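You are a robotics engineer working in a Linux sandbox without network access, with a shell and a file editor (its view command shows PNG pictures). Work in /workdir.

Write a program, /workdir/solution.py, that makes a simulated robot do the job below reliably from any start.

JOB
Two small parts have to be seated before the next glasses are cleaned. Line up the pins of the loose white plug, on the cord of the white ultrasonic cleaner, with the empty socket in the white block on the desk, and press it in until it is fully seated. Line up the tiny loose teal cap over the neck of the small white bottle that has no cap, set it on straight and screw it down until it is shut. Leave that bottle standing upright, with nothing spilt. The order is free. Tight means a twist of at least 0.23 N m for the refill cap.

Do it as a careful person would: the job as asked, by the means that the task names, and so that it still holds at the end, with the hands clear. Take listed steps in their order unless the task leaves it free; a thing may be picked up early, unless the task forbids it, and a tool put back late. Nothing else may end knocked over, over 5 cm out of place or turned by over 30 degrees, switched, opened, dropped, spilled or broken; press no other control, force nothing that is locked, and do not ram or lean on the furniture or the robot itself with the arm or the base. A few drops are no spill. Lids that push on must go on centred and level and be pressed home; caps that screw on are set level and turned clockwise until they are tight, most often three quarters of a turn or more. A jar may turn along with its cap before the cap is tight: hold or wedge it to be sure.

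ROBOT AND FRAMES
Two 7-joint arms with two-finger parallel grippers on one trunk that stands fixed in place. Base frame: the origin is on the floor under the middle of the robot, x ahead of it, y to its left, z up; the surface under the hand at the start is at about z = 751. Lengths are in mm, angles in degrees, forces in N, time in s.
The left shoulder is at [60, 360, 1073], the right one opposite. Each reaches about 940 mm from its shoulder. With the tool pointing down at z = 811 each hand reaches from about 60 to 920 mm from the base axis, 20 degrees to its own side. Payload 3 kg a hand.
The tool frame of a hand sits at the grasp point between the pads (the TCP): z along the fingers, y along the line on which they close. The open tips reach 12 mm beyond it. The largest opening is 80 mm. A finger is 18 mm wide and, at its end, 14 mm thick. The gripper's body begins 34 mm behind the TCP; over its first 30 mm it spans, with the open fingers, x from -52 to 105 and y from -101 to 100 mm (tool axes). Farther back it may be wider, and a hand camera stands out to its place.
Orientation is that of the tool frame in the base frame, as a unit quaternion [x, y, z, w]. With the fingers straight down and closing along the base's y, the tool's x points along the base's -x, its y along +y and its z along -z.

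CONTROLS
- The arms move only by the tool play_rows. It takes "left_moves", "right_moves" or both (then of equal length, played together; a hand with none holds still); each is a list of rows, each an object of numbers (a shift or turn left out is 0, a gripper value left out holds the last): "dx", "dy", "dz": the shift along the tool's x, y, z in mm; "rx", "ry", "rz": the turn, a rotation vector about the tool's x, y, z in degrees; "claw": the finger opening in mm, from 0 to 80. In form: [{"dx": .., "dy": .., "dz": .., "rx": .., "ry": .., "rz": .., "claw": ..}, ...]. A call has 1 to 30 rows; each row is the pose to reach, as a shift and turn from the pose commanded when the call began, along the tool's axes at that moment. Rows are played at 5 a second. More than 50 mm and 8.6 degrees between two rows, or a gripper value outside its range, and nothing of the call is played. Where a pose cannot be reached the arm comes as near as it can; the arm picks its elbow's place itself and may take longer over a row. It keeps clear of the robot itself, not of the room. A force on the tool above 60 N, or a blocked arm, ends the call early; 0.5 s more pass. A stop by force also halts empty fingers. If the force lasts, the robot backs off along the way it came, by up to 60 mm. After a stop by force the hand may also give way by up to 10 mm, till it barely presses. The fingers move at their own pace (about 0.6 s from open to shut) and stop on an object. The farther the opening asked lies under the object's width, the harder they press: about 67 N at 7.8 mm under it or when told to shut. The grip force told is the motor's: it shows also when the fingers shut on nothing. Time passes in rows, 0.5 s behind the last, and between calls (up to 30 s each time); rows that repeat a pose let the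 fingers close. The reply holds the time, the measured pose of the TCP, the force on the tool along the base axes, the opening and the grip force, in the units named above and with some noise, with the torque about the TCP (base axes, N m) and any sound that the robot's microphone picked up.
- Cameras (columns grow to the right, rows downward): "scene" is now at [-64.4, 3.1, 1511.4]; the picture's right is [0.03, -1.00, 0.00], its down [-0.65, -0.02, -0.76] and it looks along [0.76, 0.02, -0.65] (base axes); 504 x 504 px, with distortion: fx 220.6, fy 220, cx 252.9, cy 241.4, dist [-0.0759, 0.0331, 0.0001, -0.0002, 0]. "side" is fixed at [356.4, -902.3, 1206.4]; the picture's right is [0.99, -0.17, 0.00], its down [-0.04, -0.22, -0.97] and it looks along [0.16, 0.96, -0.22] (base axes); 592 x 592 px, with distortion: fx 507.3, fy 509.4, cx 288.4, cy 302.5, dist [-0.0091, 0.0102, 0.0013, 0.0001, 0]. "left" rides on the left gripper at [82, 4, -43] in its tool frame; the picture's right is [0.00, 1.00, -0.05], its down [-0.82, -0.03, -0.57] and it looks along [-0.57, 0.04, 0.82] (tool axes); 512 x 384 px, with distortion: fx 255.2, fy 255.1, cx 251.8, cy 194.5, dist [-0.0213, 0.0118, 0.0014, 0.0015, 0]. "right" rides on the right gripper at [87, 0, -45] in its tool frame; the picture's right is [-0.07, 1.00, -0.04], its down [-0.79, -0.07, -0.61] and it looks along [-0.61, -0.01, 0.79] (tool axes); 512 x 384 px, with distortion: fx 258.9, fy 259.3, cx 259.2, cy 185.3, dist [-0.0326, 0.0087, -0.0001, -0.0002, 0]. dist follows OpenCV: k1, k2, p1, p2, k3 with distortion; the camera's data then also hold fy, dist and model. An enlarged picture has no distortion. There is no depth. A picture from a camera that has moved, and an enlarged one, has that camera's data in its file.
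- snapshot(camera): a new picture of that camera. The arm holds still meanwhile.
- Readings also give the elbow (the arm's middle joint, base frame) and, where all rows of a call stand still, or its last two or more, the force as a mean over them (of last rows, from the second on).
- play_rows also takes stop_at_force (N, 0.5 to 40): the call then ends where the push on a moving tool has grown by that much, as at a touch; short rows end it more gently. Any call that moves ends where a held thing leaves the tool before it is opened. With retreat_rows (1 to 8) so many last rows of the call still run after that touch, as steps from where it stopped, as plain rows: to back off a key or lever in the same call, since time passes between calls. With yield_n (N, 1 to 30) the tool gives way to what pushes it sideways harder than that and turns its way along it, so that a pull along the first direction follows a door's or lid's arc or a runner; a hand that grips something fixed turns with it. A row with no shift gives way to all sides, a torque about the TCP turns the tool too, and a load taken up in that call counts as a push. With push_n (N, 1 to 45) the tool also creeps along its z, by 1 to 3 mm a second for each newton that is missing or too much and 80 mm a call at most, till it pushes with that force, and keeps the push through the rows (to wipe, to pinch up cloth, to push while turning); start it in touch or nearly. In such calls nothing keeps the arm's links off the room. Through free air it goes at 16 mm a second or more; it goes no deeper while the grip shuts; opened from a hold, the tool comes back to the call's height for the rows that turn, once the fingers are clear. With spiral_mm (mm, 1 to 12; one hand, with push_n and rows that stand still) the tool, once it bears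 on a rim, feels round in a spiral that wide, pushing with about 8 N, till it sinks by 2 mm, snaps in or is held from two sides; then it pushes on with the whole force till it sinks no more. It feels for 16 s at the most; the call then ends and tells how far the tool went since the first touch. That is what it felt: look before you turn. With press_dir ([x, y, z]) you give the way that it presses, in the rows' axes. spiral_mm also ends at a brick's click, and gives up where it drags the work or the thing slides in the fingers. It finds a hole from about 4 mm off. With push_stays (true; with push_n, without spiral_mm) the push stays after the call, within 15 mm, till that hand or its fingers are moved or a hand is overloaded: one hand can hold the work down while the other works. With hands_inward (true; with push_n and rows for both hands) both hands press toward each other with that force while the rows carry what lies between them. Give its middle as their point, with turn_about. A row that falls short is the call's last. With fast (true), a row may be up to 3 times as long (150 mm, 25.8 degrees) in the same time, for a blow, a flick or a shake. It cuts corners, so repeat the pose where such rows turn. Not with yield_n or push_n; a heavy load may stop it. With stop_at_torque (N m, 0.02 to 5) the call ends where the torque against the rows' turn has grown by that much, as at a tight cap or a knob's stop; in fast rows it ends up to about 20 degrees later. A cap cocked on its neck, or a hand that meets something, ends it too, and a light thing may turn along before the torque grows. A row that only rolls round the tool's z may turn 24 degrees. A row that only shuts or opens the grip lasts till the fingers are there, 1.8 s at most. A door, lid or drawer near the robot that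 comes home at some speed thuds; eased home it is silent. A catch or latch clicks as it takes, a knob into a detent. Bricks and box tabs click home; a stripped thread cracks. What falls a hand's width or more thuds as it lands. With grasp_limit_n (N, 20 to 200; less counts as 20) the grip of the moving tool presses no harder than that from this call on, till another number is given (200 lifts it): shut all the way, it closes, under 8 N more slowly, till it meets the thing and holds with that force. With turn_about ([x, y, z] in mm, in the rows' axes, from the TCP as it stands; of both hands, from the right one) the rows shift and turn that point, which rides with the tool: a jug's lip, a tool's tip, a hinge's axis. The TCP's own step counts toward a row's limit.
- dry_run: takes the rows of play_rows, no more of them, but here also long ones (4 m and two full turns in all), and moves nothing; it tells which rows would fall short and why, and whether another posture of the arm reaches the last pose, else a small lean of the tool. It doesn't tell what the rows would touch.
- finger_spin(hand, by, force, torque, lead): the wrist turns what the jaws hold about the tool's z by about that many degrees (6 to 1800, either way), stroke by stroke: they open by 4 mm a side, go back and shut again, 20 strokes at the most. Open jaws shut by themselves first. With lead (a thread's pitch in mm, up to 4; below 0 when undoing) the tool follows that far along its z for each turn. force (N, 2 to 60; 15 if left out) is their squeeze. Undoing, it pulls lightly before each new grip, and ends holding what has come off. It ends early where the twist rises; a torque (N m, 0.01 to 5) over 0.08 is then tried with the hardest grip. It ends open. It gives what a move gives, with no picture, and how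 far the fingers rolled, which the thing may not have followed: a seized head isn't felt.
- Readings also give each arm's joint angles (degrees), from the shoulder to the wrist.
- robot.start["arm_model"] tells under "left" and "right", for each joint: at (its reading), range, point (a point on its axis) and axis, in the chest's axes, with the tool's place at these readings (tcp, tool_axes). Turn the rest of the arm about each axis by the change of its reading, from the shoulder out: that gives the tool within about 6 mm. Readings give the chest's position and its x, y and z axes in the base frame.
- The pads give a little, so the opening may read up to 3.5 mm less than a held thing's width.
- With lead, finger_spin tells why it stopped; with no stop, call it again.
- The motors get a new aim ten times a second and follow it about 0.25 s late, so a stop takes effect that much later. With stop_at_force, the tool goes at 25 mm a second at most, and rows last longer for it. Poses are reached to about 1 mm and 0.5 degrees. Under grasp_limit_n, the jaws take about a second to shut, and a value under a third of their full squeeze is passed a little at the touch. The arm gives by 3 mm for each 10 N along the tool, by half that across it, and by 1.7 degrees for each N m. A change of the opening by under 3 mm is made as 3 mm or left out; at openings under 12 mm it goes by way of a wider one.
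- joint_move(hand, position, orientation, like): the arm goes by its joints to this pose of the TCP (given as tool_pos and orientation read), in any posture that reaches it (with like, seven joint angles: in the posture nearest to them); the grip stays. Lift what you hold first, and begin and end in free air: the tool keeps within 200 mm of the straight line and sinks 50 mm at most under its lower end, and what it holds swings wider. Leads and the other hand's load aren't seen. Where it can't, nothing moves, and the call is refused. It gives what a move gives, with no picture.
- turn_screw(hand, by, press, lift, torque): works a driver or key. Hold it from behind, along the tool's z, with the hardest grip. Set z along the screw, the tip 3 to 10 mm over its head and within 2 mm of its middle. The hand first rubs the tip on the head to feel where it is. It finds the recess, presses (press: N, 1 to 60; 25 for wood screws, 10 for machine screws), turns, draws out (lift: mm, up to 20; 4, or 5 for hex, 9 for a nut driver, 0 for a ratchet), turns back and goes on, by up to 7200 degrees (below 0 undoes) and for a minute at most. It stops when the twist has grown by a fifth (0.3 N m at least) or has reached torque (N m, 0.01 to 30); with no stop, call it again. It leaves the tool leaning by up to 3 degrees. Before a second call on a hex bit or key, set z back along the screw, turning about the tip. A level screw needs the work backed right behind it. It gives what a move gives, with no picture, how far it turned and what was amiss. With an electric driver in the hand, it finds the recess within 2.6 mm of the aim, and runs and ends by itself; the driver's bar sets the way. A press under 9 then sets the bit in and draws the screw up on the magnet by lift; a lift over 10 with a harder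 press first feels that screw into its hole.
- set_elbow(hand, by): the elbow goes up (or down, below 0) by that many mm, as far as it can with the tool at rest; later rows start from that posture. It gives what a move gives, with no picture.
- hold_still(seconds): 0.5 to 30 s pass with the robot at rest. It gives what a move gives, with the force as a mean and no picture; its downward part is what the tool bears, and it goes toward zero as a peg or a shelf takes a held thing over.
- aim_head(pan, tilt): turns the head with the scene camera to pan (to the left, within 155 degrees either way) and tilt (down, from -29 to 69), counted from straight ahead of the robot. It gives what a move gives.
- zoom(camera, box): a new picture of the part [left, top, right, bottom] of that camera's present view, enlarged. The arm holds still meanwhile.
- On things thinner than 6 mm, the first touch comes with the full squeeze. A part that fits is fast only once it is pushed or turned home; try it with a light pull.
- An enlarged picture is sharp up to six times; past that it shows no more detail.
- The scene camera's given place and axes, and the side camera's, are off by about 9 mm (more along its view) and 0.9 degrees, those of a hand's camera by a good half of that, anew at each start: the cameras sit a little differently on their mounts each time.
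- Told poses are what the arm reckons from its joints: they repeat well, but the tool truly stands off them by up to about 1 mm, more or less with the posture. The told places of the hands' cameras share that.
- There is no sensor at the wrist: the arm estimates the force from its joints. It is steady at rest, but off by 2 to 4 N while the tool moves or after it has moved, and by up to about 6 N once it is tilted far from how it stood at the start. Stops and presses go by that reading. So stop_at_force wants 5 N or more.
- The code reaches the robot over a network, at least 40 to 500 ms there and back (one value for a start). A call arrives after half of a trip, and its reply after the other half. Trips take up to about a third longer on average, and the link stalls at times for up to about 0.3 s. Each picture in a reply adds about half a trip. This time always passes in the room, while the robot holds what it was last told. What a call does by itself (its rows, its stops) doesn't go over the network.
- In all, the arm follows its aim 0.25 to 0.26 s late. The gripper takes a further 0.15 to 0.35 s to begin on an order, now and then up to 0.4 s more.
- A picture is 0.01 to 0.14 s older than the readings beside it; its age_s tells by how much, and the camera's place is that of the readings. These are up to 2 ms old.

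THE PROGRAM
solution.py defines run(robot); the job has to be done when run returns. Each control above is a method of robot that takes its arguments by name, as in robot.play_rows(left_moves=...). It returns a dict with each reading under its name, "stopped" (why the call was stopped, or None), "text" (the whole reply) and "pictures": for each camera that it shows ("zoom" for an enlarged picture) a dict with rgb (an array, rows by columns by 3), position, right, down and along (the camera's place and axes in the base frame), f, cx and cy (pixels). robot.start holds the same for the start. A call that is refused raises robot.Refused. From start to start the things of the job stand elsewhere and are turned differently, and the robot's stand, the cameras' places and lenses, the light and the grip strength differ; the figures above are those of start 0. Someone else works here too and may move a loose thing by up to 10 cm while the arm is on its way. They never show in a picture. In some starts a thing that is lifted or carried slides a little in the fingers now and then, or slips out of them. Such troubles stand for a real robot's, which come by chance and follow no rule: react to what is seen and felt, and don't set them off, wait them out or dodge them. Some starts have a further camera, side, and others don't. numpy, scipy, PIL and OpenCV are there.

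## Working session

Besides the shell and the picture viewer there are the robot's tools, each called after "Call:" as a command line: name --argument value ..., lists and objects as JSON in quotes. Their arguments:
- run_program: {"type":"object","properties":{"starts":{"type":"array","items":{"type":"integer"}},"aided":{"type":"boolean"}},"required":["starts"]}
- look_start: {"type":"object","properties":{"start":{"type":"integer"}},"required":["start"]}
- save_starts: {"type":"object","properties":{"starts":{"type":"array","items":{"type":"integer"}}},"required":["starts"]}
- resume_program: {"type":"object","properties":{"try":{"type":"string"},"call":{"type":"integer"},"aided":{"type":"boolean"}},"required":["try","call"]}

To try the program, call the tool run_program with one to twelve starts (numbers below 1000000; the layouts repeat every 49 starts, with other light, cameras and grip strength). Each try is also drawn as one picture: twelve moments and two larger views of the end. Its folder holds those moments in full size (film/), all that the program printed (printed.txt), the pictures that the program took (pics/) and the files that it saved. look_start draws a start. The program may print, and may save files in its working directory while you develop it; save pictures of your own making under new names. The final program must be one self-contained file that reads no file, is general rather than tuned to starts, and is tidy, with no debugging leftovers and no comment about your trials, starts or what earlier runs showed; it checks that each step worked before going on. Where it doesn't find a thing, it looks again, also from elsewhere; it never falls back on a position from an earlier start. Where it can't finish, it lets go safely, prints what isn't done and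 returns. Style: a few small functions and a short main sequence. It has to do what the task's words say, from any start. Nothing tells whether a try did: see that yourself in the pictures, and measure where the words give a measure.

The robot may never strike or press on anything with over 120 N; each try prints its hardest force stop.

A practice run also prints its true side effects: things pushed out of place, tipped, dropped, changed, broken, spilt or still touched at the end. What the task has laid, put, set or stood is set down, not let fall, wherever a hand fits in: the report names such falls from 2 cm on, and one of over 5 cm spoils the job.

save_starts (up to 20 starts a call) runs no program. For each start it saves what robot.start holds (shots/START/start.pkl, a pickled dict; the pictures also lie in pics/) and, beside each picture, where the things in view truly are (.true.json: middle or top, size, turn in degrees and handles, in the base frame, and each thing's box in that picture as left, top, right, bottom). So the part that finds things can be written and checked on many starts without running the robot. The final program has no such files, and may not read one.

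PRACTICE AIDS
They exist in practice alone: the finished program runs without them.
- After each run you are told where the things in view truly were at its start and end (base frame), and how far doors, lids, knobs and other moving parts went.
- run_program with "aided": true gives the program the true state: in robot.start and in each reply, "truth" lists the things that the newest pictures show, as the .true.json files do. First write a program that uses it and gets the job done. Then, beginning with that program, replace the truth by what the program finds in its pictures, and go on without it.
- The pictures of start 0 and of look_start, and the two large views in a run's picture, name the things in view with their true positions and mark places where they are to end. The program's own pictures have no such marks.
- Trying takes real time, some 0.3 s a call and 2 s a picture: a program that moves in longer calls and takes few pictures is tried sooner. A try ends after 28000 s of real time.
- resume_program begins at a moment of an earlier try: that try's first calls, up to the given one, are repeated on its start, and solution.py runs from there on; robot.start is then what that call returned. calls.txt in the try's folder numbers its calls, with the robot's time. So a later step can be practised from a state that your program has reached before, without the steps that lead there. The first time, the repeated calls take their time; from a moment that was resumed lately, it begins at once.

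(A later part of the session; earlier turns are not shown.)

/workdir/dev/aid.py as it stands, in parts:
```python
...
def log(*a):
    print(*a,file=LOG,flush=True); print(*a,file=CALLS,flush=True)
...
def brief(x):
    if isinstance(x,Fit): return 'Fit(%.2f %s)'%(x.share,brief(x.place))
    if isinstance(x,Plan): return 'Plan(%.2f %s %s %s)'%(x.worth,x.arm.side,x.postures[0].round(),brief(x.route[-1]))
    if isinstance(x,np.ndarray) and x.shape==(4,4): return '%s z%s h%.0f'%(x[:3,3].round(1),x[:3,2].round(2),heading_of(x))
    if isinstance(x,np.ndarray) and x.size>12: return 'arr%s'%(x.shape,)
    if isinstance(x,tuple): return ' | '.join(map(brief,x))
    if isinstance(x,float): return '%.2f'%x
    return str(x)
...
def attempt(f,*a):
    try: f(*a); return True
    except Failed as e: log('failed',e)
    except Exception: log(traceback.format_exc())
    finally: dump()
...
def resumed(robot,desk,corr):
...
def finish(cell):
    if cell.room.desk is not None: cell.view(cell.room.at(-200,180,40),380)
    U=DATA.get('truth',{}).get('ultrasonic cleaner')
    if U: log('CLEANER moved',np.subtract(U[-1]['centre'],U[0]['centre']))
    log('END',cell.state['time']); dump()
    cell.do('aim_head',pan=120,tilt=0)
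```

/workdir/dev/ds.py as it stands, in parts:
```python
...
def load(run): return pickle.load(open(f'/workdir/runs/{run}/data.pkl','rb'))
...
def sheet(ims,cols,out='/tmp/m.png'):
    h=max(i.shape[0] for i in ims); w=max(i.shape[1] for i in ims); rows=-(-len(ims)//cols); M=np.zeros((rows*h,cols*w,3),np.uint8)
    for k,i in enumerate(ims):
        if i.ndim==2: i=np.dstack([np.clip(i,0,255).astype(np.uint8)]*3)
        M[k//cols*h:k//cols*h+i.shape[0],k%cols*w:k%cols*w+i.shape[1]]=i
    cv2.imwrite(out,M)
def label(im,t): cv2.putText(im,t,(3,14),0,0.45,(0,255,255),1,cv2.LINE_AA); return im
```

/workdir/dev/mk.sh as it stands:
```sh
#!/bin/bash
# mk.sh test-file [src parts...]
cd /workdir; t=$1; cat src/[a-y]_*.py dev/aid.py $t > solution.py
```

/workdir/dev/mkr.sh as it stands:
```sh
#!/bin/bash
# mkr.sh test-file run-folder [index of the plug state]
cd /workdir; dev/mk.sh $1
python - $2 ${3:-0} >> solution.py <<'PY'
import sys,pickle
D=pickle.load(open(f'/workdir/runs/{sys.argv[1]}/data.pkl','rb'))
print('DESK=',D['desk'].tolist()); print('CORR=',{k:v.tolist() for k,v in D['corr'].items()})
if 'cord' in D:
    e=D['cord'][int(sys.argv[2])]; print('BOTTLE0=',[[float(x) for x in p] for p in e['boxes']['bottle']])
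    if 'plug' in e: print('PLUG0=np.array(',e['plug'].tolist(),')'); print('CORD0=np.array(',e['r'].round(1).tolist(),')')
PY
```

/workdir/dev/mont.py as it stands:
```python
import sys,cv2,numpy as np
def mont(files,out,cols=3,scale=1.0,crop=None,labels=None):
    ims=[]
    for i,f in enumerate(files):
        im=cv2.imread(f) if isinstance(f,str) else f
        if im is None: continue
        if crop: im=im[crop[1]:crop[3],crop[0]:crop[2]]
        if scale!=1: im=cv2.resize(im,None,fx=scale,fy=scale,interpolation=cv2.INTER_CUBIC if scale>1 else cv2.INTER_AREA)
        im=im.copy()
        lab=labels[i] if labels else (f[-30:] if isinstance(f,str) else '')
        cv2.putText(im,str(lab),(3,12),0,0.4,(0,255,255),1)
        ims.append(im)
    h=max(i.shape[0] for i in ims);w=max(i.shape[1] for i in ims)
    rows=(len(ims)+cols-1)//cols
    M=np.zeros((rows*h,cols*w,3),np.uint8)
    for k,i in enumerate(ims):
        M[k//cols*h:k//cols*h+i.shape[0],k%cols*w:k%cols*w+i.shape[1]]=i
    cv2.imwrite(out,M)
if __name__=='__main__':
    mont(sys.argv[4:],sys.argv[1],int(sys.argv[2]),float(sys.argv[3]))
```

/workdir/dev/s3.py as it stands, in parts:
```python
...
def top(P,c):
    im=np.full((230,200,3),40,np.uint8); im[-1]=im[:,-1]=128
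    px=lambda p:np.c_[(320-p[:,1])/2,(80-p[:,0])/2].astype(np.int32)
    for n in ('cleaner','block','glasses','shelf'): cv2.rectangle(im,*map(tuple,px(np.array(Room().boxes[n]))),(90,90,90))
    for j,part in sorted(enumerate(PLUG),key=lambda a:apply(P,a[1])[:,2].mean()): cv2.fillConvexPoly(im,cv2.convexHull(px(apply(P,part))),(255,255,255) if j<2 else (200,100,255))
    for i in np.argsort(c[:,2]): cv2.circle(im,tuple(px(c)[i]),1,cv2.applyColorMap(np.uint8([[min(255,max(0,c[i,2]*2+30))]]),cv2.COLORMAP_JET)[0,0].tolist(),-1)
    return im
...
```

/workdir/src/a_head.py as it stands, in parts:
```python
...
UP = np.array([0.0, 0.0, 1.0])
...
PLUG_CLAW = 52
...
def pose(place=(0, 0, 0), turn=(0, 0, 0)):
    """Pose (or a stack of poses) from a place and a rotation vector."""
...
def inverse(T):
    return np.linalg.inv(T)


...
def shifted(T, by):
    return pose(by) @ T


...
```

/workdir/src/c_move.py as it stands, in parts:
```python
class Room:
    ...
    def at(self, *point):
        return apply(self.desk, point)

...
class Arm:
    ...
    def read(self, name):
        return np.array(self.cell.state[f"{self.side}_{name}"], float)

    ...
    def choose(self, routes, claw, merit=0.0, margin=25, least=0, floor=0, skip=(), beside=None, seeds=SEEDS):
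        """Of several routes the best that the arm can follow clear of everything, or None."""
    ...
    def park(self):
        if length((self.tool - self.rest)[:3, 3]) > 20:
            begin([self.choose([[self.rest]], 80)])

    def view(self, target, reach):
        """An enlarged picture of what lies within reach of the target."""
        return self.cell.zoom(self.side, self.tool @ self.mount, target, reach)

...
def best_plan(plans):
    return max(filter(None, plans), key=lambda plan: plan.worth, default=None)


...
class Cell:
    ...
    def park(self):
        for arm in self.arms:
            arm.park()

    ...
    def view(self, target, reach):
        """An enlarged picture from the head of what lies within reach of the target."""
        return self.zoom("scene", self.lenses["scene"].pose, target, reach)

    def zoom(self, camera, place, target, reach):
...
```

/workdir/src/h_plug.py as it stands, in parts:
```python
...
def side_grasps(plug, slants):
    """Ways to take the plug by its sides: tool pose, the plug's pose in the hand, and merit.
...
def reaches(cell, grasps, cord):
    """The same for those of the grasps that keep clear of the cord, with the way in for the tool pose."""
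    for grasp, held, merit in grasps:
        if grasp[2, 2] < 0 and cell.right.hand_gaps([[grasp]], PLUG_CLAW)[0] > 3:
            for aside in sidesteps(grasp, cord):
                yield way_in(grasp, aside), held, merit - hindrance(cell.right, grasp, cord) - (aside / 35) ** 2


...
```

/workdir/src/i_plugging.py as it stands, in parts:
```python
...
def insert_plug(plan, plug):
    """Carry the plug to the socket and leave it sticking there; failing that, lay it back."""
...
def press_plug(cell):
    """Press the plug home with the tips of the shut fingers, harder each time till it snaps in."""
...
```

```bash
cd /workdir && cat dev/t_plug.py | head -80; grep -n -i "flip\|cord up\|keyed" dev/*.py src_bak_045/*.py | head -20; ls; ls runs | tail -50 | tr '\n' ' '; cat shots/0/pics/*scene.true.json | python -c "
import json,sys
d=json.load(sys.stdin)
for t in (d if isinstance(d,list) else d.get('things',d)):
    if any(w in t['name'] for w in ('plug','socket','cleaner','block')): print(t)"
```

```text
def run(robot):
    cell=Cell(robot); T=tr(cell); desk=cell.room.desk=true_desk(cell); a=cell.right
    cell.room.place('bottle',T['refill bottle']['centre'],22,107)
    N=['ultrasonic cleaner plug']; p=T[N[0]]
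    for arm in (cell.left,cell.right): arm.move(arm.rest)
    cell.do('aim_head',pan=0,tilt=45)
    P=pose(p['centre'],(0,0,p['yaw']))@pose(turn=(p['tilt'],0,0))@pose((0,0,-2.5))   # origin: middle of the pin face
    seat=desk@pose((0,0,80))@np.array([[0,0,-1,0],[-1,0,0,0],[0,1,0,0],[0,0,0,1.]])
    routes=[];merit=[]
    for phi in (25,32,40,47,55):
        G=tool_pose((0,2,16),90,-phi)
        g=P@G; up=shifted(g,(0,0,90))
        pre=seat@pose((0,0,120))@G
        routes.append([g@pose((0,0,-130)),g,up,pre,seat@pose((0,0,40))@G,seat@pose((0,0,-2))@G]); merit.append(-abs(phi-40)/50)
    t=time.time(); ch=a.choose(routes,55,merit); log('plan',time.time()-t,ch and ch[1:]); 
    r=ch[0]
    a.grip(55)
    t=time.time();a.travel(ch[1]); show(a,'travel',N); log(time.time()-t, r[0][:3,3])
    cell.do('snapshot',camera='right'); zoomat(a,P[:3,3],50)
    a.move(r[1],20); show(a,'down',N); zoomat(a,P[:3,3],50)
    a.grip(0); show(a,'grip',N); zoomat(a,P[:3,3],50)
    a.move(r[2],20); show(a,'up',N)
    a.move(r[3]); show(a,'pre',N); cell.do('snapshot',camera='right'); zoomat(a,a.tool[:3,3],50)
    a.move(r[4]); show(a,'pre2',N); cell.do('snapshot',camera='right'); cell.do('snapshot',camera='side')
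    fw=desk[:3,0]
    a.move(shifted(r[4],fw*16)); show(a,'near',N); zoomat(a,seat[:3,3],40)
    a.move(shifted(r[4],fw*45),2,stop_at_force=6); show(a,'touch',N); zoomat(a,seat[:3,3],40)
    d=(a.tool[:3,:3].T@fw).tolist()
    a.play([np.eye(4)]*10,push_n=45,press_dir=d,spiral_mm=5); show(a,'spiral',N); zoomat(a,seat[:3,3],40)
    a.play([np.eye(4)]*10,push_n=45,press_dir=d); show(a,'push',N); zoomat(a,seat[:3,3],40)
    cell.do('hold_still',seconds=1); show(a,'hold',N)
    a.grip(55); show(a,'open',N); zoomat(a,seat[:3,3],40)
    a.move(a.tool@pose((0,0,-80))); show(a,'back',N); zoomat(a,seat[:3,3],50); log(T['socket'])
src_bak_045/f_find.py:160:    flips = pose(turn=Rotation.create_group("O").as_rotvec(degrees=True))
src_bak_045/f_find.py:161:    for changes in (flips, pose(RNG.normal(0, 2, (16, 3)), RNG.normal(0, 12, (16, 3))), flips):
dev
pics
runs
shots
solution.py
src
src_bak_045
start0
036_start4 037_start0 037_start1 037_start13 037_start20 037_start28 037_start32 037_start33 037_start37 038_start37 039_start0 040_start17 040_start18 040_start22 040_start27 040_start29 040_start39 040_start41 040_start43 040_start44 040_start47 040_start48 040_start50 041_start0 041_start18 041_start28 041_start32 041_start36 041_start37 041_start39 041_start43 041_start9 042_start37 043_start37 044_start9 045_start0 045_start13 045_start18 045_start32 045_start37 045_start43 046_start37 047_start0 047_start13 047_start18 047_start28 047_start32 047_start37 047_start40 047_start43 {'name': 'ultrasonic cleaner plug', 'centre': [597.0, -12.0, 773.0], 'size': [36.0, 40.0, 43.0], 'yaw': -139.0, 'tilt': 18, 'foot_top_z': [747.0, 800.0], 'box': [255, 266, 266, 277]}
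{'name': 'socket', 'centre': [845.0, -198.0, 831.0], 'size': [84.0, 84.0, 22.0], 'yaw': -86.0, 'tilt': 90, 'foot_top_z': [789.0, 873.0], 'box': [287, 224, 305, 237]}
{'name': 'cleaner lid', 'centre': [633.0, 183.0, 845.0], 'handles': [[583.0, 180.0, 845.0]], 'moves': 'turns', 'axis': [-0.07, 1.0, 0.0], 'pivot': [681.0, 187.0, 838.0], 'now': -0.0, 'shut_open': [0.0, 98.0], 'box': [196, 247, 238, 264]}
{'name': 'cleaner start button', 'centre': [576.0, 119.0, 835.0], 'handles': [[576.0, 119.0, 837.0]], 'moves': 'slides', 'axis': [0.0, 0.0, -1.0], 'now': -0.0, 'shut_open': [0.0, 2.0]}
{'name': 'ultrasonic cleaner', 'centre': [622.0, 183.0, 794.0], 'size': [205.0, 125.0, 82.0], 'yaw': -86.0, 'tilt': 0, 'foot_top_z': [753.0, 835.0], 'box': [193, 249, 241, 281]}
{'name': 'ultrasonic cleaner cord', 'centre': [656.0, 1.0, 804.0], 'corners': [[709.0, -20.0, 772.0], [651.0, 81.0, 767.0], [569.0, 13.0, 819.0], [709.0, -44.0, 807.0]], 'top_z': 850.0, 'box': [241, 248, 267, 273]}
```

```bash
cd /workdir && cat dev/ds.py; cat > dev/allc.py <<'E'
import sys; sys.argv=sys.argv[:1]
src=open('/workdir/dev/s3.py').read().split('for r in runs')[0]; exec(src)
ims=[]
for k in sorted(int(f[17:-4]) for f in glob.glob('/workdir/dev/cord[0-9]*.pkl')):
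    P,c=pickle.load(open(f'/workdir/dev/cord{k}.pkl','rb')); ims.append(label(top(P,c),str(k)))
sheet(ims,9)
E
python dev/allc.py
```

```text
exec(open('/workdir/dev/off.py').read())
from mont import mont
def load(run): return pickle.load(open(f'/workdir/runs/{run}/data.pkl','rb'))
def bgr(v): return np.ascontiguousarray(np.clip(v.rgb if isinstance(v,View) else v['rgb'],0,255).astype(np.uint8)[...,::-1])
def calib(D):
    v=View(D['scene_socket'][0]); px=find_holes(v,831); P=v.on_level(px,831); sights=[('scene',v,px)]
    for cam,tag in (('left','left_socket'),('right','socket')):
        for p in D[tag]:
            v=View(p); sights.append((cam,v,find_holes(v,831)))
    return calibrate(sights,pose(P.mean(0)-[0,0,80]))
def draw(v,shape,place,half=None):
    im=bgr(v); im=np.clip(im*(200/np.percentile(im,98)),0,255).astype(np.uint8)
    for p in outline(shape,place,v)[1]: cv2.circle(im,tuple((p*8).round().astype(int)),6,(0,0,255),-1,cv2.LINE_AA,3)
    if half:
        c=v.project(place[:3,3]); r=int(half*v.scale(place[:3,3])); im=cv2.resize(cv2.getRectSubPix(im,(2*r,2*r),tuple(c.round())),(300,300),interpolation=cv2.INTER_CUBIC)
    return im
def unpack(p): return View(dict(p,rgb=cv2.imdecode(p['rgb'],1)))
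def runs(*pats): return [os.path.basename(d) for p in pats for d in sorted(glob.glob('/workdir/runs/%s*'%p))]
def sheet(ims,cols,out='/tmp/m.png'):
    h=max(i.shape[0] for i in ims); w=max(i.shape[1] for i in ims); rows=-(-len(ims)//cols); M=np.zeros((rows*h,cols*w,3),np.uint8)
    for k,i in enumerate(ims):
        if i.ndim==2: i=np.dstack([np.clip(i,0,255).astype(np.uint8)]*3)
        M[k//cols*h:k//cols*h+i.shape[0],k%cols*w:k%cols*w+i.shape[1]]=i
    cv2.imwrite(out,M)
def label(im,t): cv2.putText(im,t,(3,14),0,0.45,(0,255,255),1,cv2.LINE_AA); return im
```

View /tmp/m.png

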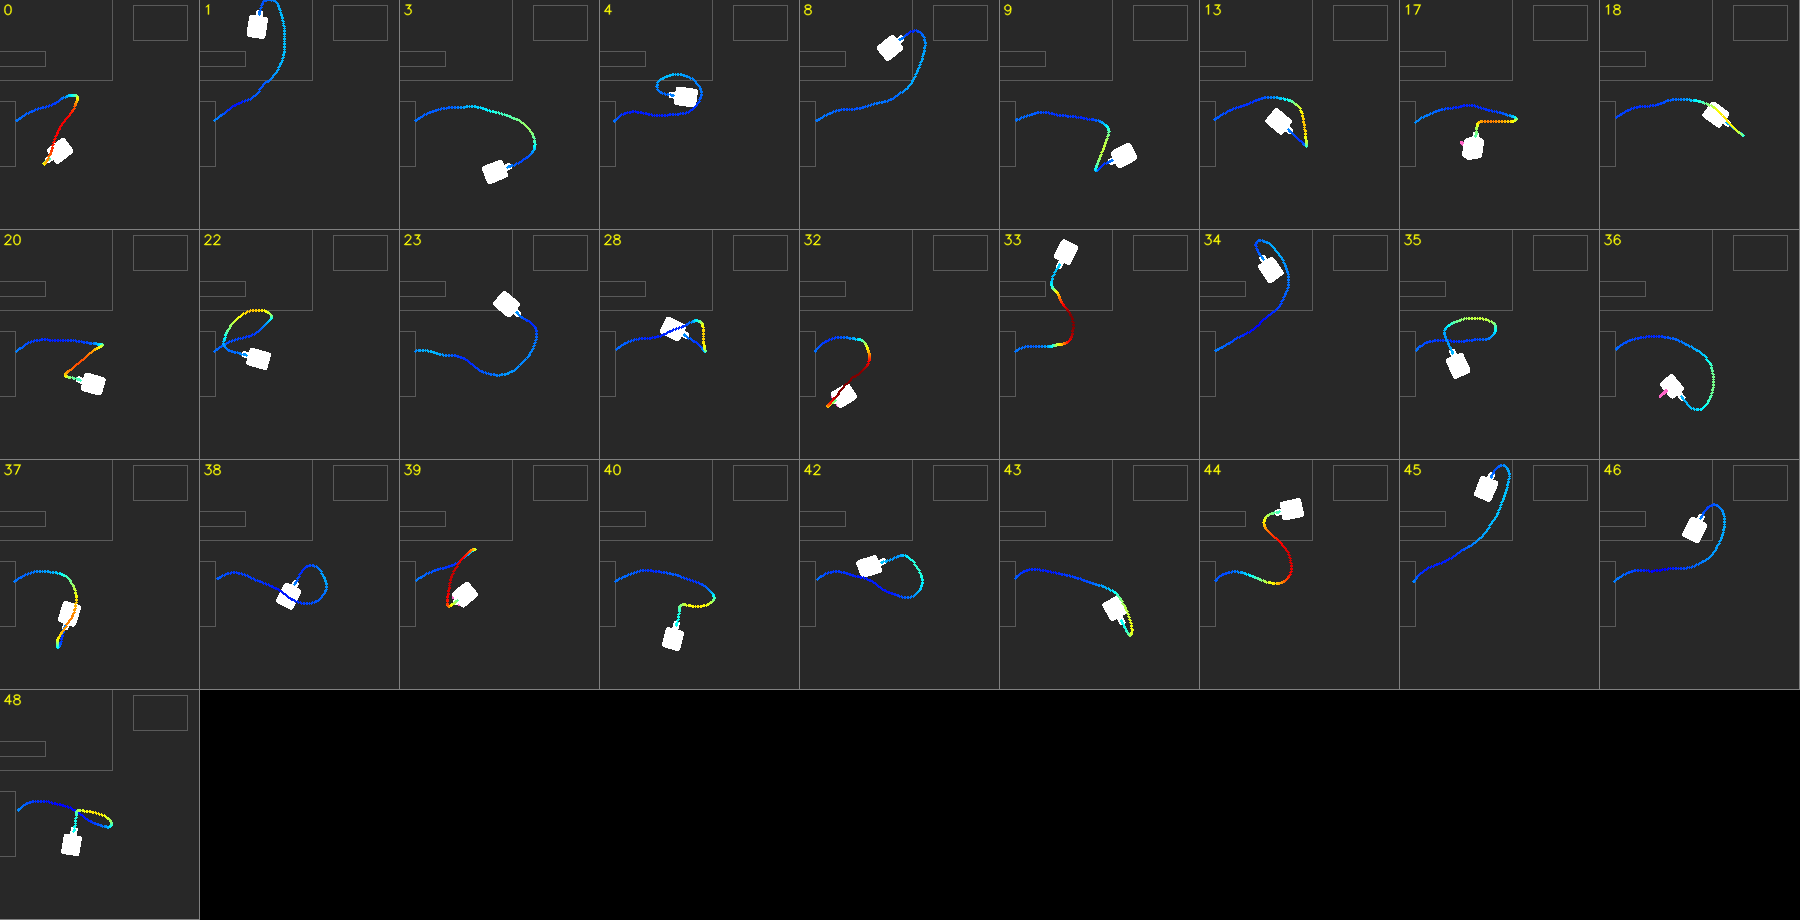

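```bash
cd /workdir && ls runs/047_start0 runs/047_start0/pics | head -70; cat dev/x_lib.py | head -60; for r in 005_start0 007_start0 008_start0 009_start17 010_start17 011_start17 015_start17 016_start17; do echo == $r; ls runs/$r; cat runs/$r/log.txt 2>/dev/null | cut -c1-200 | head -20; done
```

```text
runs/047_start0:
calls.txt
data.pkl
film
film.png
log.txt
long.txt
pics
printed.txt
solution.py

runs/047_start0/pics:
000_left.json
000_left.png
000_right.json
000_right.png
000_scene.json
000_scene.png
000_side.json
000_side.png
005_scene.json
005_scene.png
006_zoom.json
006_zoom.png
010_zoom.json
010_zoom.png
014_zoom.json
014_zoom.png
019_zoom.json
019_zoom.png
025_zoom.json
025_zoom.png
030_zoom.json
030_zoom.png
042_zoom.json
042_zoom.png
046_zoom.json
046_zoom.png
051_zoom.json
051_zoom.png
057_zoom.json
057_zoom.png
067_scene.json
067_scene.png
068_zoom.json
068_zoom.png
069_zoom.json
069_zoom.png
070_zoom.json
070_zoom.png
071_zoom.json
071_zoom.png
072_zoom.json
072_zoom.png
079_zoom.json
079_zoom.png
086_zoom.json
086_zoom.png
088_zoom.json
088_zoom.png
089_zoom.json
089_zoom.png
093_zoom.json
093_zoom.png
094_zoom.json
094_zoom.png
097_zoom.json
097_zoom.png
098_zoom.json
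098_zoom.png
def arch(plug,cord):
    c=apply(inverse(plug),cord[:80]); out=[]
    for s in (10,40,60):
        d=c@(0,np.cos(np.radians(s)),-np.sin(np.radians(s))); i=np.nonzero((d[:-1]<0)&(d[1:]>=0))[0]
        out.append('%d/%d'%(c[i[0],0],c[i[0]]@(0,np.sin(np.radians(s)),np.cos(np.radians(s)))) if len(i) else '-')
    return ' '.join(out)
def move_to(cell,plug,cord,target,via=()):
    routes,merits=[],[]
    for grasp,held,merit in (*end_grasps(plug),*side_grasps(plug,range(0,360,10))):
        if grasp[2,2]>0 or threads(grasp,cord) or cell.right.hand_gaps([[grasp]],PLUG_CLAW)[0]<3: continue
        put=target@inverse(held)
        routes.append([grasp@pose(-75*UP),grasp,shifted(grasp,15*UP),*[shifted(v@inverse(held),15*UP) for v in via],shifted(put,15*UP),put,put@pose(-75*UP)])
        merits.append(merit-hindrance(cell.right,grasp,cord)/3)
    p=best_plan(arm.choose(routes,PLUG_CLAW,merits,margin=20,least=3) for arm in cell.arms if routes)
    if not p: raise Failed('no plan')
    shift_plug(p,plug)
def report(tag,plug,cord):
    F=inverse(pose(PLUG0[:3,3],bearing(PLUG0[:3,1])*UP-90*UP)); P=F@plug
    log('NOTE',tag,'-> at',P[:2,3].round(),'yaw %.0f roll %.0f pitch %.0f'%((bearing(P[:3,1])+90)%360-180,np.degrees(np.arctan2(-P[2,0],P[2,2])),np.degrees(np.arcsin(P[2,1]))),'arch',arch(plug,cord))
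def series(robot,variants):
    cell=resumed(robot,DESK,CORR); room=cell.room; room.boxes['bottle']=BOTTLE0
    plug,cord=PLUG0,CORD0; report('start',plug,cord); cell.right.park()
    F=pose(turn=bearing(PLUG0[:3,1])*UP-90*UP)
    for v in variants:
        yaw,dx,dy=v[:3]
        try:
            move_to(cell,plug,cord,shifted(about(PLUG0[:3,3],yaw*UP)@PLUG0,apply(F,(dx,dy,0))))
        except Failed as e: log('NOTE',v,e)
        try: plug,cord=find_plug(cell); cell.right.park(); report(v,plug,cord)
        except Failed as e: log('NOTE',e); break
    finish(cell)
== 005_start0
calls.txt
film
film.png
pics
printed.txt
solution.py
== 007_start0
calls.txt
film
film.png
pics
printed.txt
solution.py
== 008_start0
calls.txt
film
film.png
log.pkl
pics
printed.txt
solution.py
== 009_start17
calls.txt
film
film.png
log.txt
pics
printed.txt
solution.py
  settle [0.66, 0.41, 0.41, 0.92, 0.95, 0.91, 0.42, 0.9]
grip 14.2 [536.0, -65.9, 756.0] F [0.9, -0.9, -0.7] T [0.03, 0.08, -0.12] gap 24.2 29.3 q7 40.2 ([536.0, -66.0, 748.0], -110.0, 0) ([504.0, 49.0, 792.0], 152.0, 0) 
  settle [0.95, 1.3, 0.67, 0.54, 0.57, 0.46, 0.52, 1.14]
probe (-2.5, 0) 26.8 [503.3, 47.3, 859.9] F [-2.5, -0.4, 0.4] T [0.13, -0.2, -0.13] gap 24.2 29.0 q7 49.4 ([503.0, 47.0, 852.0], -110.0, 0) ([504.0, 49.0, 792.0], 152.0, 0) ["stopped in row 5 (right h
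  settle [1.1, 0.75, 0.94, 0.59, 0.46, 1.12, 0.94, 0.79]
probe (-2, 0) 36.8 [502.9, 48.0, 859.9] F [-0.8, 1.0, -0.2] T [-0.07, -0.04, -0.18] gap 24.2 29.3 q7 49.5 ([503.0, 48.0, 852.0], -110.0, 0) ([504.0, 49.0, 792.0], 152.0, 0) ["stopped in row 7 (right h
  settle [0.42, 0.45, 0.37, 1.32, 0.68, 0.7, 1.08, 0.54]
probe (-1.5, 0) 46.8 [503.5, 48.3, 859.9] F [-0.8, -0.2, -2.0] T [0.02, 0.01, -0.07] gap 24.5 29.5 q7 49.4 ([503.0, 48.0, 852.0], -110.0, 0) ([504.0, 49.0, 792.0], 152.0, 0) ["stopped in row 7 (right 
  settle [0.57, 0.54, 1.26, 0.44, 0.32, 0.55, 0.68, 0.44]
probe (-1, 0) 56.6 [504.3, 48.3, 859.9] F [-1.1, -1.3, -0.5] T [0.21, -0.37, -0.29] gap 24.5 29.8 q7 49.3 ([504.0, 48.0, 852.0], -110.0, 0) ([504.0, 49.0, 792.0], 152.0, 0) ["stopped in row 6 (right h
  settle [0.6, 0.68, 0.83, 1.22, 0.9, 1.45, 0.93, 0.88]
probe (-0.5, 0) 66.8 [504.6, 49.1, 859.7] F [-0.7, 0.8, 0.0] T [-0.12, -0.18, -0.19] gap 24.2 29.4 q7 49.4 ([504.0, 49.0, 852.0], -109.0, 0) ([504.0, 49.0, 792.0], 152.0, 0) ["stopped in row 7 (right 
  settle [1.49, 0.87, 0.51, 0.77, 1.07, 0.61, 0.57, 1.06]
probe (0, 0) 76.8 [505.1, 48.4, 859.8] F [0.4, 0.2, -0.4] T [0.06, 0.14, -0.13] gap 24.2 28.7 q7 49.3 ([505.0, 48.0, 852.0], -109.0, 0) ([504.0, 49.0, 792.0], 152.0, 0) ["stopped in row 7 (right hand)
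  settle [1.04, 1.28, 0.65, 0.51, 0.51, 0.28, 0.36, 0.36]
probe (0.5, 0) 86.8 [504.8, 49.2, 859.7] F [0.5, 0.7, -1.2] T [-0.06, 0.0, -0.16] gap 24.2 29.0 q7 49.3 ([505.0, 49.0, 852.0], -109.0, 0) ([504.0, 49.0, 792.0], 152.0, 0) ["stopped in row 7 (right han
  settle [0.8, 0.28, 0.3, 0.3, 0.37, 1.28, 0.51, 0.62]
probe (1, 0) 96.8 [506.0, 47.7, 859.8] F [-0.2, 0.1, -0.1] T [0.09, -0.09, -0.07] gap 24.2 28.7 q7 49.1 ([506.0, 47.0, 852.0], -109.0, 0) ([504.0, 49.0, 792.0], 152.0, 0) ["stopped in row 6 (right han
  settle [0.64, 0.65, 1.12, 0.83, 0.82, 0.54, 0.83, 0.81]
probe (1.5, 0) 106.6 [506.9, 47.5, 859.8] F [0.5, 0.7, -0.5] T [-0.13, 0.07, -0.21] gap 24.2 29.4 q7 49.0 ([507.0, 47.0, 852.0], -109.0, 0) ([504.0, 49.0, 792.0], 152.0, 0) ["stopped in row 6 (right h
== 010_start17
calls.txt
film
film.png
log.txt
pics
printed.txt
solution.py
start 66.8 [504.7, 49.1, 859.8] F [-0.7, 0.8, 0.0] T [-0.12, -0.18, -0.19] gap 24.2 29.4 q7 49.4 ([504.0, 49.0, 852.0], -109.0, 0) ([504.0, 49.0, 792.0], 152.0, 0) ["stopped in row 7 (right hand): the
push 3 68.8 [504.6, 48.5, 859.8] F [0.4, 1.6, 2.2] T [0.08, 0.05, -0.23] gap 24.2 29.5 q7 49.3 ([504.0, 48.0, 852.0], -109.0, 0) ([504.0, 48.0, 792.0], 152.0, 0) 
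push 6 70.6 [504.9, 49.0, 859.7] F [-0.2, 0.4, 5.9] T [-0.11, 0.19, -0.18] gap 24.2 29.5 q7 49.4 ([505.0, 49.0, 852.0], -109.0, 0) ([504.0, 49.0, 792.0], 152.0, 0) 
push 12 72.4 [505.0, 49.2, 859.5] F [0.7, 0.9, 10.9] T [-0.17, 0.15, -0.18] gap 24.2 29.0 q7 49.5 ([505.0, 49.0, 852.0], -109.0, 2) ([504.0, 49.0, 792.0], 152.0, 0) 
push 20 74.2 [506.6, 50.2, 858.9] F [1.6, 1.1, 17.2] T [-0.16, 0.12, -0.14] gap 24.2 29.0 q7 49.7 ([507.0, 50.0, 851.0], -107.0, 5) ([504.0, 49.0, 792.0], 152.0, 0) 
spiral 91.0 [506.9, 48.7, 858.6] F [0.9, 1.8, 8.4] T [0.12, -0.13, -0.22] gap 24.2 29.5 q7 48.0 ([507.0, 48.0, 852.0], -107.0, 6) ([502.0, 49.0, 792.0], 152.0, 0) ['the right tool went since the first
== 011_start17
calls.txt
film
film.png
log.txt
pics
printed.txt
solution.py
[535.6 -65.8 913.5] [535.7 -66.  908.1]
[535.9 -65.8 912.5] [535.7 -65.7 908.3]
[535.6 -65.7 912.8] [535.7 -65.7 907.7]
[535.6 -65.8 913. ] [535.6 -65.8 907.7]
[535.5 -65.8 912.7] [535.5 -66.  908.2]
[535.6 -65.9 912.8] [535.6 -66.  907.8]
nil [535.7 -66.  908. ]
nil [535.7 -66.  908. ]
nil [535.7 -66.  908. ]
nil [535.7 -66.  908. ]
dx [535.7 -66.  908. ]
dx [535.7 -66.  908. ]
dx [535.7 -66.  908. ]
dx [535.7 -66.  908. ]
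dx [534.6 -65.7 908. ]
dx [534.6 -65.7 908.1]
dx [534.6 -65.8 908.1]
dx [534.6 -65.7 908.1]
dx [534.6 -65.8 908.1]
dx [533.6 -65.6 907.8]
== 015_start17
calls.txt
film
film.png
log.txt
pics
printed.txt
solution.py
== 016_start17
calls.txt
film
film.png
log.txt
pics
printed.txt
solution.py
grip 14.7 [536.8, -65.2, 756.3] F [-1.6, -0.2, -0.4] T [-0.08, -0.22, -0.12] gap 24.0 49.8 q [ 21.  35.  10. 122. -14.  23. -19.] ([536.0, -66.0, 748.0], -110.0, 0) ([505.0, 48.0, 792.0], 152.0, 0) 
over 17.6 [504.7, 47.4, 904.5] F [-0.3, 0.7, -1.0] T [-0.04, -0.2, -0.09] gap 24.0 50.7 q [ 25.  23.  18. 116. -10.  43. -11.] ([504.0, 46.0, 896.0], -110.0, 0) ([505.0, 48.0, 792.0], 152.0, 0) 
at 2 8 12 19.1 [502.2, 43.7, 866.8] F [-0.7, -0.4, -0.7] T [0.16, -0.1, -0.13] gap 24.0 50.1 q [ 22.  24.  19. 125.  -9.  21. -13.] ([503.0, 44.0, 858.0], -110.0, 12) ([505.0, 48.0, 792.0], 152.0, 0) 
at 2 0 12 20.7 [502.6, 43.9, 859.8] F [-0.5, -0.7, 0.2] T [0.17, -0.08, -0.08] gap 24.0 50.1 q [ 23.  25.  18. 125.  -9.  20. -13.] ([503.0, 44.0, 851.0], -110.0, 12) ([505.0, 48.0, 792.0], 152.0, 0) 
at -2 0 12 21.5 [505.0, 46.3, 859.2] F [-1.9, -1.3, 0.9] T [0.39, -0.26, -0.1] gap 24.0 50.3 q [ 23.  25.  18. 124.  -9.  21. -13.] ([505.0, 47.0, 851.0], -110.0, 12) ([506.0, 48.0, 793.0], 152.0, 0) 
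at -2 -1 6 23.3 [505.0, 47.9, 859.5] F [0.3, 0.6, 3.6] T [0.0, -0.03, -0.18] gap 24.0 49.9 q [ 26.  26.  16. 120. -11.  29. -10.] ([505.0, 48.0, 851.0], -110.0, 6) ([506.0, 48.0, 792.0], 152.0, 0) 
at -1 -2 0 24.7 [505.0, 48.2, 858.3] F [-1.8, 0.9, 1.8] T [-0.12, -0.33, -0.3] gap 24.0 50.2 q [ 26.  27.  16. 118. -11.  33. -10.] ([505.0, 47.0, 850.0], -110.0, 3) ([505.0, 48.0, 793.0], 152.0, 0) [
at 0 -14 0 27.6 [504.4, 48.5, 853.0] F [-0.6, -0.6, 1.2] T [0.13, -0.27, -0.09] gap 24.0 50.0 q [ 27.  28.  16. 116. -12.  36. -10.] ([504.0, 47.0, 845.0], -110.0, 1) ([505.0, 48.0, 793.0], 153.0, 1) 
regrip 34.6 [505.0, 47.5, 852.0] F [0.9, 0.8, -1.2] T [-0.02, 0.08, -0.07] gap 24.5 50.4 q [  -3.   40.   48.  113.  -41.   46. -177.] ([506.0, 48.0, 844.0], -110.0, 0) ([505.0, 48.0, 792.0], 153.0, 0
turn 38.0 [505.4, 49.5, 851.1] F [-3.4, -1.8, 15.7] T [-0.26, -0.12, -0.14] gap 24.5 50.4 q [ 13.  32.  30. 114. -25.  40. -86.] ([506.0, 49.0, 844.0], 150.0, 1) ([506.0, 49.0, 793.0], 152.0, 0) 
turn 40.2 [506.6, 49.7, 850.0] F [-2.9, 0.0, 17.7] T [-0.15, -0.04, -0.24] gap 24.5 49.8 q [ 30.  28.  12. 115.  -9.  37.   3.] ([506.0, 49.0, 843.0], 50.0, 0) ([506.0, 49.0, 792.0], 152.0, 0) 
turn 42.4 [506.9, 48.7, 849.2] F [-4.4, -2.5, 20.6] T [-0.03, 0.0, -0.28] gap 24.5 50.6 q [ 49.  28.  -6. 115.   5.  37.  93.] ([506.0, 49.0, 842.0], -50.0, 0) ([506.0, 49.0, 792.0], 151.0, 0) 
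unload 43.2 [506.7, 48.6, 849.2] F [-0.9, 1.8, 8.6] T [0.05, -0.08, -0.3] gap 24.5 50.1 q [ 49.  28.  -6. 115.   5.  37.  93.] ([506.0, 49.0, 842.0], -50.0, 0) ([506.0, 49.0, 792.0], 151.0, 0) 
regrip 52.1 [504.9, 47.5, 850.0] F [-0.2, 0.8, -1.6] T [-0.17, -0.19, -0.18] gap 24.0 49.9 q [  -1.   38.   46.  114.  -39.   45. -166.] ([506.0, 49.0, 842.0], -50.0, 0) ([506.0, 49.0, 792.0], 151.0, 
turn 55.4 [505.1, 51.4, 849.0] F [-1.7, 2.2, 19.8] T [-0.24, -0.08, -0.22] gap 24.0 49.6 q [ 15.  32.  28. 114. -23.  39. -76.] ([507.0, 49.0, 841.0], -150.0, 0) ([507.0, 49.0, 792.0], 151.0, 0) 
turn 57.6 [507.8, 50.6, 848.1] F [3.2, 3.0, 17.9] T [-0.05, 0.06, -0.4] gap 24.0 49.7 q [ 33.  28.   9. 115.  -7.  36.  14.] ([506.0, 49.0, 840.0], 110.0, 1) ([506.0, 49.0, 793.0], 151.0, 0) 
turn 59.8 [506.8, 49.7, 846.7] F [1.2, 0.8, 21.4] T [-0.1, 0.16, -0.07] gap 24.0 49.5 q [ 52.  29.  -9. 115.   8.  36. 103.] ([506.0, 52.0, 840.0], 10.0, 0) ([506.0, 52.0, 792.0], 94.0, 0) 
unload 60.6 [506.5, 49.4, 846.8] F [3.6, 3.1, 9.5] T [-0.09, 0.11, -0.19] gap 24.0 49.6 q [ 52.  28.  -9. 115.   8.  36. 104.] ([506.0, 51.0, 840.0], 10.0, 0) ([506.0, 51.0, 792.0], 94.0, 0) 
regrip 69.6 [504.8, 47.1, 847.1] F [1.6, 0.3, -1.6] T [0.11, 0.22, -0.2] gap 24.0 50.0 q [  -0.   38.   45.  114.  -39.   44. -165.] ([507.0, 50.0, 840.0], 10.0, 1) ([507.0, 50.0, 793.0], 94.0, 1) 
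turn 72.8 [506.7, 49.5, 846.2] F [2.5, -1.4, 19.6] T [-0.13, 0.17, 0.1] gap 24.0 50.8 q [ 16.  32.  27. 115. -23.  38. -75.] ([510.0, 46.0, 840.0], -90.0, 0) ([510.0, 46.0, 792.0], -7.0, 0) 
```

```bash
cd /workdir && grep -n "find_plug" runs/047_start40/log.txt | cut -c1-80; cat > dev/t8.py <<'E'
_seat=seat_of
def seat_of(room,out=0.0): return _seat(room,out)@pose(turn=180*UP)
def run(robot):
    cell=resumed(robot,DESK,CORR); room=cell.room; room.boxes['bottle']=BOTTLE0
    plug,cord=PLUG0,CORD0; cell.right.park()
    routes,merits=[],[]
    for way,held,merit in reaches(cell,side_grasps(plug,(-20,-10,0,10)),cord):
        routes.append([*way,shifted(way[2],60*UP),*(seat_of(room,out)@inverse(held) for out in (110,50,11))]); merits.append(merit)
    p=best_plan(arm.choose(routes,PLUG_CLAW,merits,margin=20,least=3) for arm in cell.arms)
    log(brief(p))
    attempt(lambda:(insert_plug(p,plug),press_plug(cell)))
    log(cell.sounds); attempt(cell.park); cell.view(room.at(0,0,80),80); finish(cell)
E
dev/mkr.sh dev/t8.py 047_start40 0
```

```text
8:#87 find_plug [696.   21.8 781.4] z[-0.    0.04  1.  ] h-104 | arr(120, 3)  (1
```

View /workdir/runs/047_start0/pics/014_zoom.png

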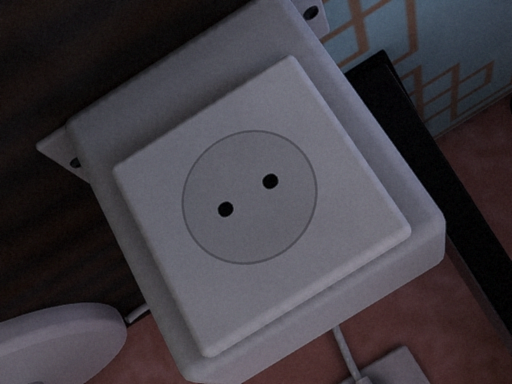

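Call:
resume_program --try "047_start40" --call 87 --aided true

```text
start 40: the program ran to its end; ended at 205 s after 60 calls; force stops 3, the hardest at 79 N; side effects: none; picture: runs/048_start40/film.png
truly, at the start (base frame, mm): ultrasonic cleaner plug middle [696.0, 22.0, 773.0], turned 76.0 degrees; socket middle [984.0, -152.0, 830.0], turned -90.0 degrees; refill bottle middle [555.0, 117.0, 802.0], turned 36.0 degrees; cleaner start button middle [739.0, 185.0, 834.0], slid to -0.0 (shut 0.0, open 2.0); cleaner lid middle [801.0, 245.0, 843.0], turned to -0.0 degrees (shut 0.0, open 98.0); ultrasonic cleaner middle [790.0, 245.0, 792.0], turned -90.0 degrees; refill cap middle [607.0, -40.0, 757.0], turned -94.0 degrees; refill cap middle [729.0, 540.0, 851.0], turned -77.0 degrees; keyboard middle [980.0, 173.0, 1040.0], turned -88.0 degrees; empty refill bottle middle [729.0, 540.0, 803.0], turned -77.0 degrees
truly, at the end (base frame, mm): ultrasonic cleaner plug middle [970.0, -151.0, 830.0], turned 90.0 degrees; socket middle [984.0, -152.0, 830.0], turned -90.0 degrees; refill bottle middle [555.0, 117.0, 802.0], turned 36.0 degrees; measuring jug middle [543.0, 626.0, 822.0], turned -104.0 degrees
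truly, parts that move: cleaner start button slides from 0 (shut) to 2 (open) mm: -0 at the start, -0 to -0 on the way, -0 at the end; cleaner lid turns from 0 (shut) to 98 (open) degrees: -0 at the start, -0 to -0 on the way, -0 at the end; reading glasses left temple turns from 84 (shut) to 0 (open) degrees: 0 at the start, 0 to 0 on the way, 0 at the end; desk lamp switch slides from 0 (shut) to 2 (open) mm: -0 at the start, -0 to -0 on the way, -0 at the end; reading glasses right temple turns from 88 (shut) to 0 (open) degrees: 0 at the start, 0 to 0 on the way, 0 at the end; top pedestal drawer slides from 0 (shut) to 455 (open) mm: 0 at the start, 0 to 0 on the way, 0 at the end
```

```bash
cd /workdir && cut -c1-260 runs/048_start40/log.txt; ls runs/048_start40/pics | tail -8
```

```text
Plan(1.66 right [   1.   60.   50.   71.  -47.   70. -114.] [ 943.5 -151.8  828.6] z[ 1.   -0.01 -0.  ] h-0)
  confirm plug 0.96 [ 1.09 -0.25  1.71] [-5.65 -0.84  0.38]
  confirm plug 0.98 [ 1.21 -0.43  1.3 ] [-1.88 -2.28  0.28]
  in hand 0.83 [ 0.31  0.68 -0.03] [ 0.77 -2.31  0.09]
  near 165.1 [926.7, -152.3, 829.0] F [-3.7, 2.4, -2.6] gap 35.6 ([943.0, -152.0, 829.0], 90.0, 91) ([984.0, -152.0, 830.0], -90.0, 90)
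  touch 13.8 167.4 [940.7, -151.6, 829.6] F [-4.2, 3.1, -2.1] gap 35.6 ([957.0, -151.0, 830.0], 89.0, 90)
  in 13.8 168.3 [940.7, -151.6, 829.5] F [-4.1, 2.9, -2.1] gap 35.6 ([957.0, -151.0, 830.0], 89.0, 90)
#39 insert_plug   
  press with right [ 878.1 -151.4  829.7] z[ 1.   -0.01 -0.09] h-0
  touch 15.7 180.0 [920.4, -152.1, 829.9] F [-3.8, 0.1, -1.1] gap 0.0 ([957.0, -151.0, 827.0], 87.0, 97)
  press 18 14.3 183.1 [921.8, -151.8, 830.5] F [-19.4, -3.0, 3.2] gap 0.0 ([957.0, -151.0, 828.0], 86.0, 96)
   #44 play_ r 184.0 [922.5, -152.6, 830.4] F [-3.4, -1.2, -0.4] Tz 0.27 0.0 gap 0.0 25.4 [  19.   73.   -7.   53. -148.   33.  -19.] {'push_n': 30} ['stopped in row 2 (right hand): the force on the tool passed its limit at 60 N (the readings are from after th
  press 30 13.5 184.0 [922.5, -152.6, 830.4] F [-3.4, -1.2, -0.4] gap 0.0 ([958.0, -151.0, 828.0], 87.0, 94)
   #45 play_ r 186.3 [936.1, -153.9, 832.5] F [-5.8, -0.1, 1.7] Tz 0.21 -0.29 gap 0.5 1.4 [  18.   78.   -7.   44. -146.   31.  -21.] {'push_n': 40} ['heard: snap', 'stopped in row 6 (right hand): the force on the tool passed its limit at 79 N (the readings ar
  press 40 -0.1 186.3 [936.1, -153.9, 832.5] F [-5.8, -0.1, 1.7] gap 0.5 ([970.0, -151.0, 830.0], 90.0, 90)
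   #46 play_ r 187.8 [936.2, -153.7, 832.2] F [-8.1, -2.7, 2.5] Tz 0.19 -0.22 gap 0.0 0.0 [  18.   79.   -7.   43. -146.   31.  -22.] {'push_n': 40} ['stopped in row 3 (right hand): the force on the tool passed its limit at 77 N (the readings are from after th
  after 189.9 [877.9, -152.1, 829.1] F [-0.8, 0.5, 0.3] gap 0.0 ([970.0, -151.0, 830.0], 90.0, 90) ([984.0, -152.0, 830.0], -90.0, 90)
#48 press_plug   
heard: snap
CLEANER moved [ 43. -71.   0.]
END 201.5
134_zoom.json
134_zoom.png
145_zoom.json
145_zoom.png
173_zoom.json
173_zoom.png
174_zoom.json
174_zoom.png
```

View /workdir/runs/048_start40/film.png

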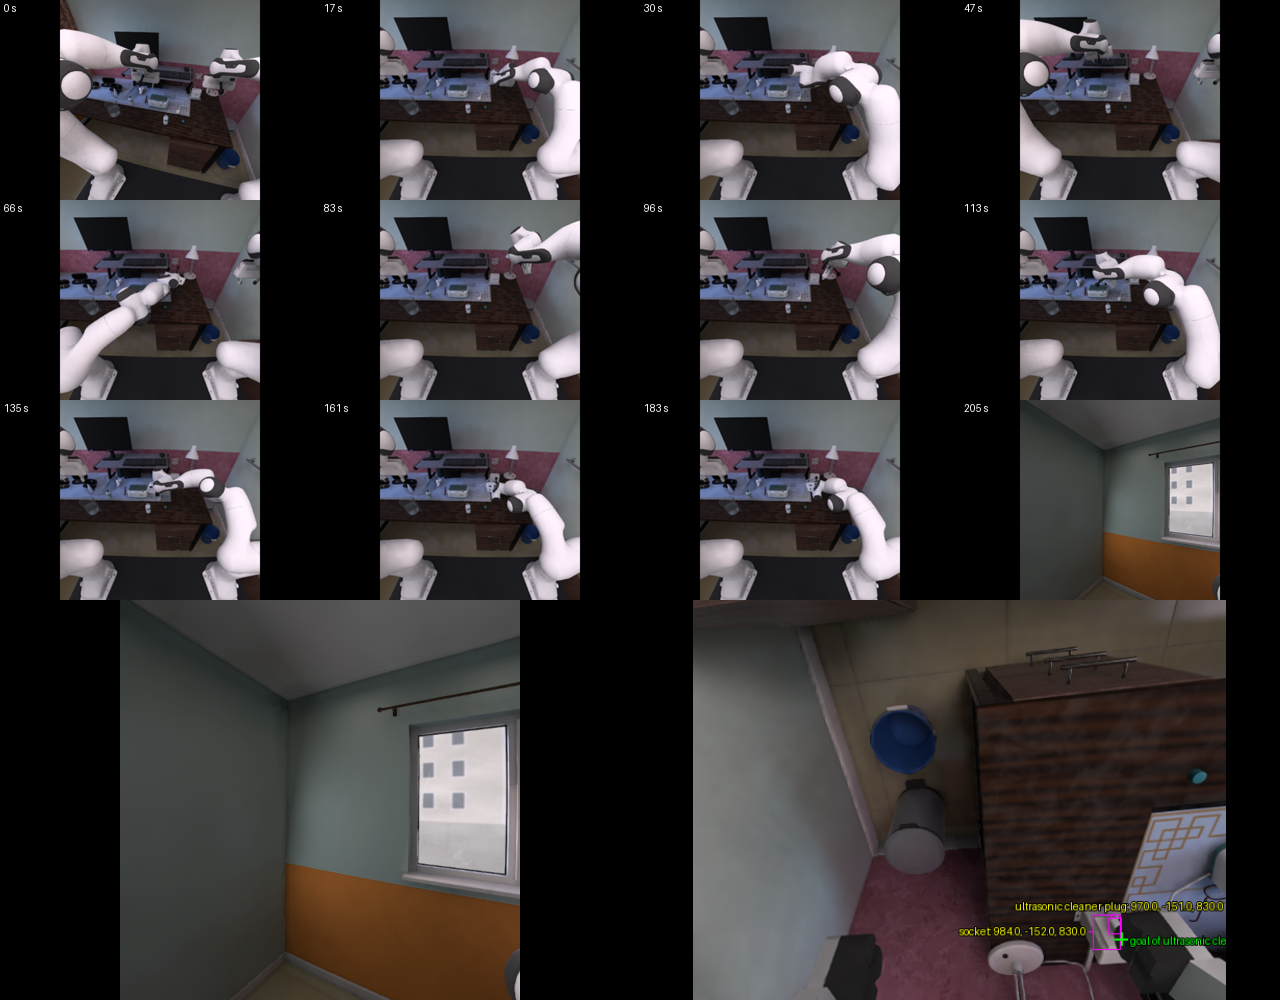

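```bash
cd /workdir && python - <<'E'
exec(open('/workdir/dev/ds.py').read())
D=load('048_start40'); U=D['truth']['ultrasonic cleaner']; 
last=None
for u in U:
    if u['centre']!=last: print(u['centre'],u['yaw']); last=u['centre']
fs=sorted(glob.glob('runs/048_start40/pics/*zoom.png'))[-6:]; print(fs)
sheet([cv2.resize(cv2.imread(f),(504,440)) for f in fs],3)
E
grep -h "CLEANER" runs/04[157]*/log.txt | head -0; for r in runs/04[1457]_*; do echo $r $(grep -h "CLEANER" $r/log.txt) $(grep -c snap $r/long.txt); done
```

```text
[790.0, 245.0, 792.0] -90.0
[833.0, 174.0, 792.0] -78.0
['runs/048_start40/pics/106_zoom.png', 'runs/048_start40/pics/123_zoom.png', 'runs/048_start40/pics/134_zoom.png', 'runs/048_start40/pics/145_zoom.png', 'runs/048_start40/pics/173_zoom.png', 'runs/048_start40/pics/174_zoom.png']
runs/041_start0 CLEANER moved [0. 0. 0.] 2
runs/041_start18 CLEANER moved [-18. -15. 0.] 2
runs/041_start28 CLEANER moved [0. 0. 0.] 2
runs/041_start32 CLEANER moved [1. 3. 0.] 2
runs/041_start36 CLEANER moved [0. 0. 0.] 3
runs/041_start37 CLEANER moved [ -37. -282. 1.] 2
runs/041_start39 CLEANER moved [1. 1. 0.] 3
runs/041_start43 CLEANER moved [0. 0. 0.] 3
runs/041_start9 CLEANER moved [0. 0. 0.] 3
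runs/044_start9 0
runs/045_start0 3
runs/045_start13 2
runs/045_start18 2
runs/045_start32 2
runs/045_start37 2
runs/045_start43 2
runs/047_start0 CLEANER moved [0. 0. 0.] 3
runs/047_start13 CLEANER moved [0. 0. 0.] 2
runs/047_start18 CLEANER moved [ 0. -44. 0.] 2
runs/047_start28 CLEANER moved [0. 0. 0.] 2
runs/047_start32 CLEANER moved [1. 0. 0.] 2
runs/047_start37 CLEANER moved [0. 0. 0.] 2
runs/047_start40 CLEANER moved [0. 0. 0.] 3
runs/047_start43 CLEANER moved [0. 0. 0.] 2
```

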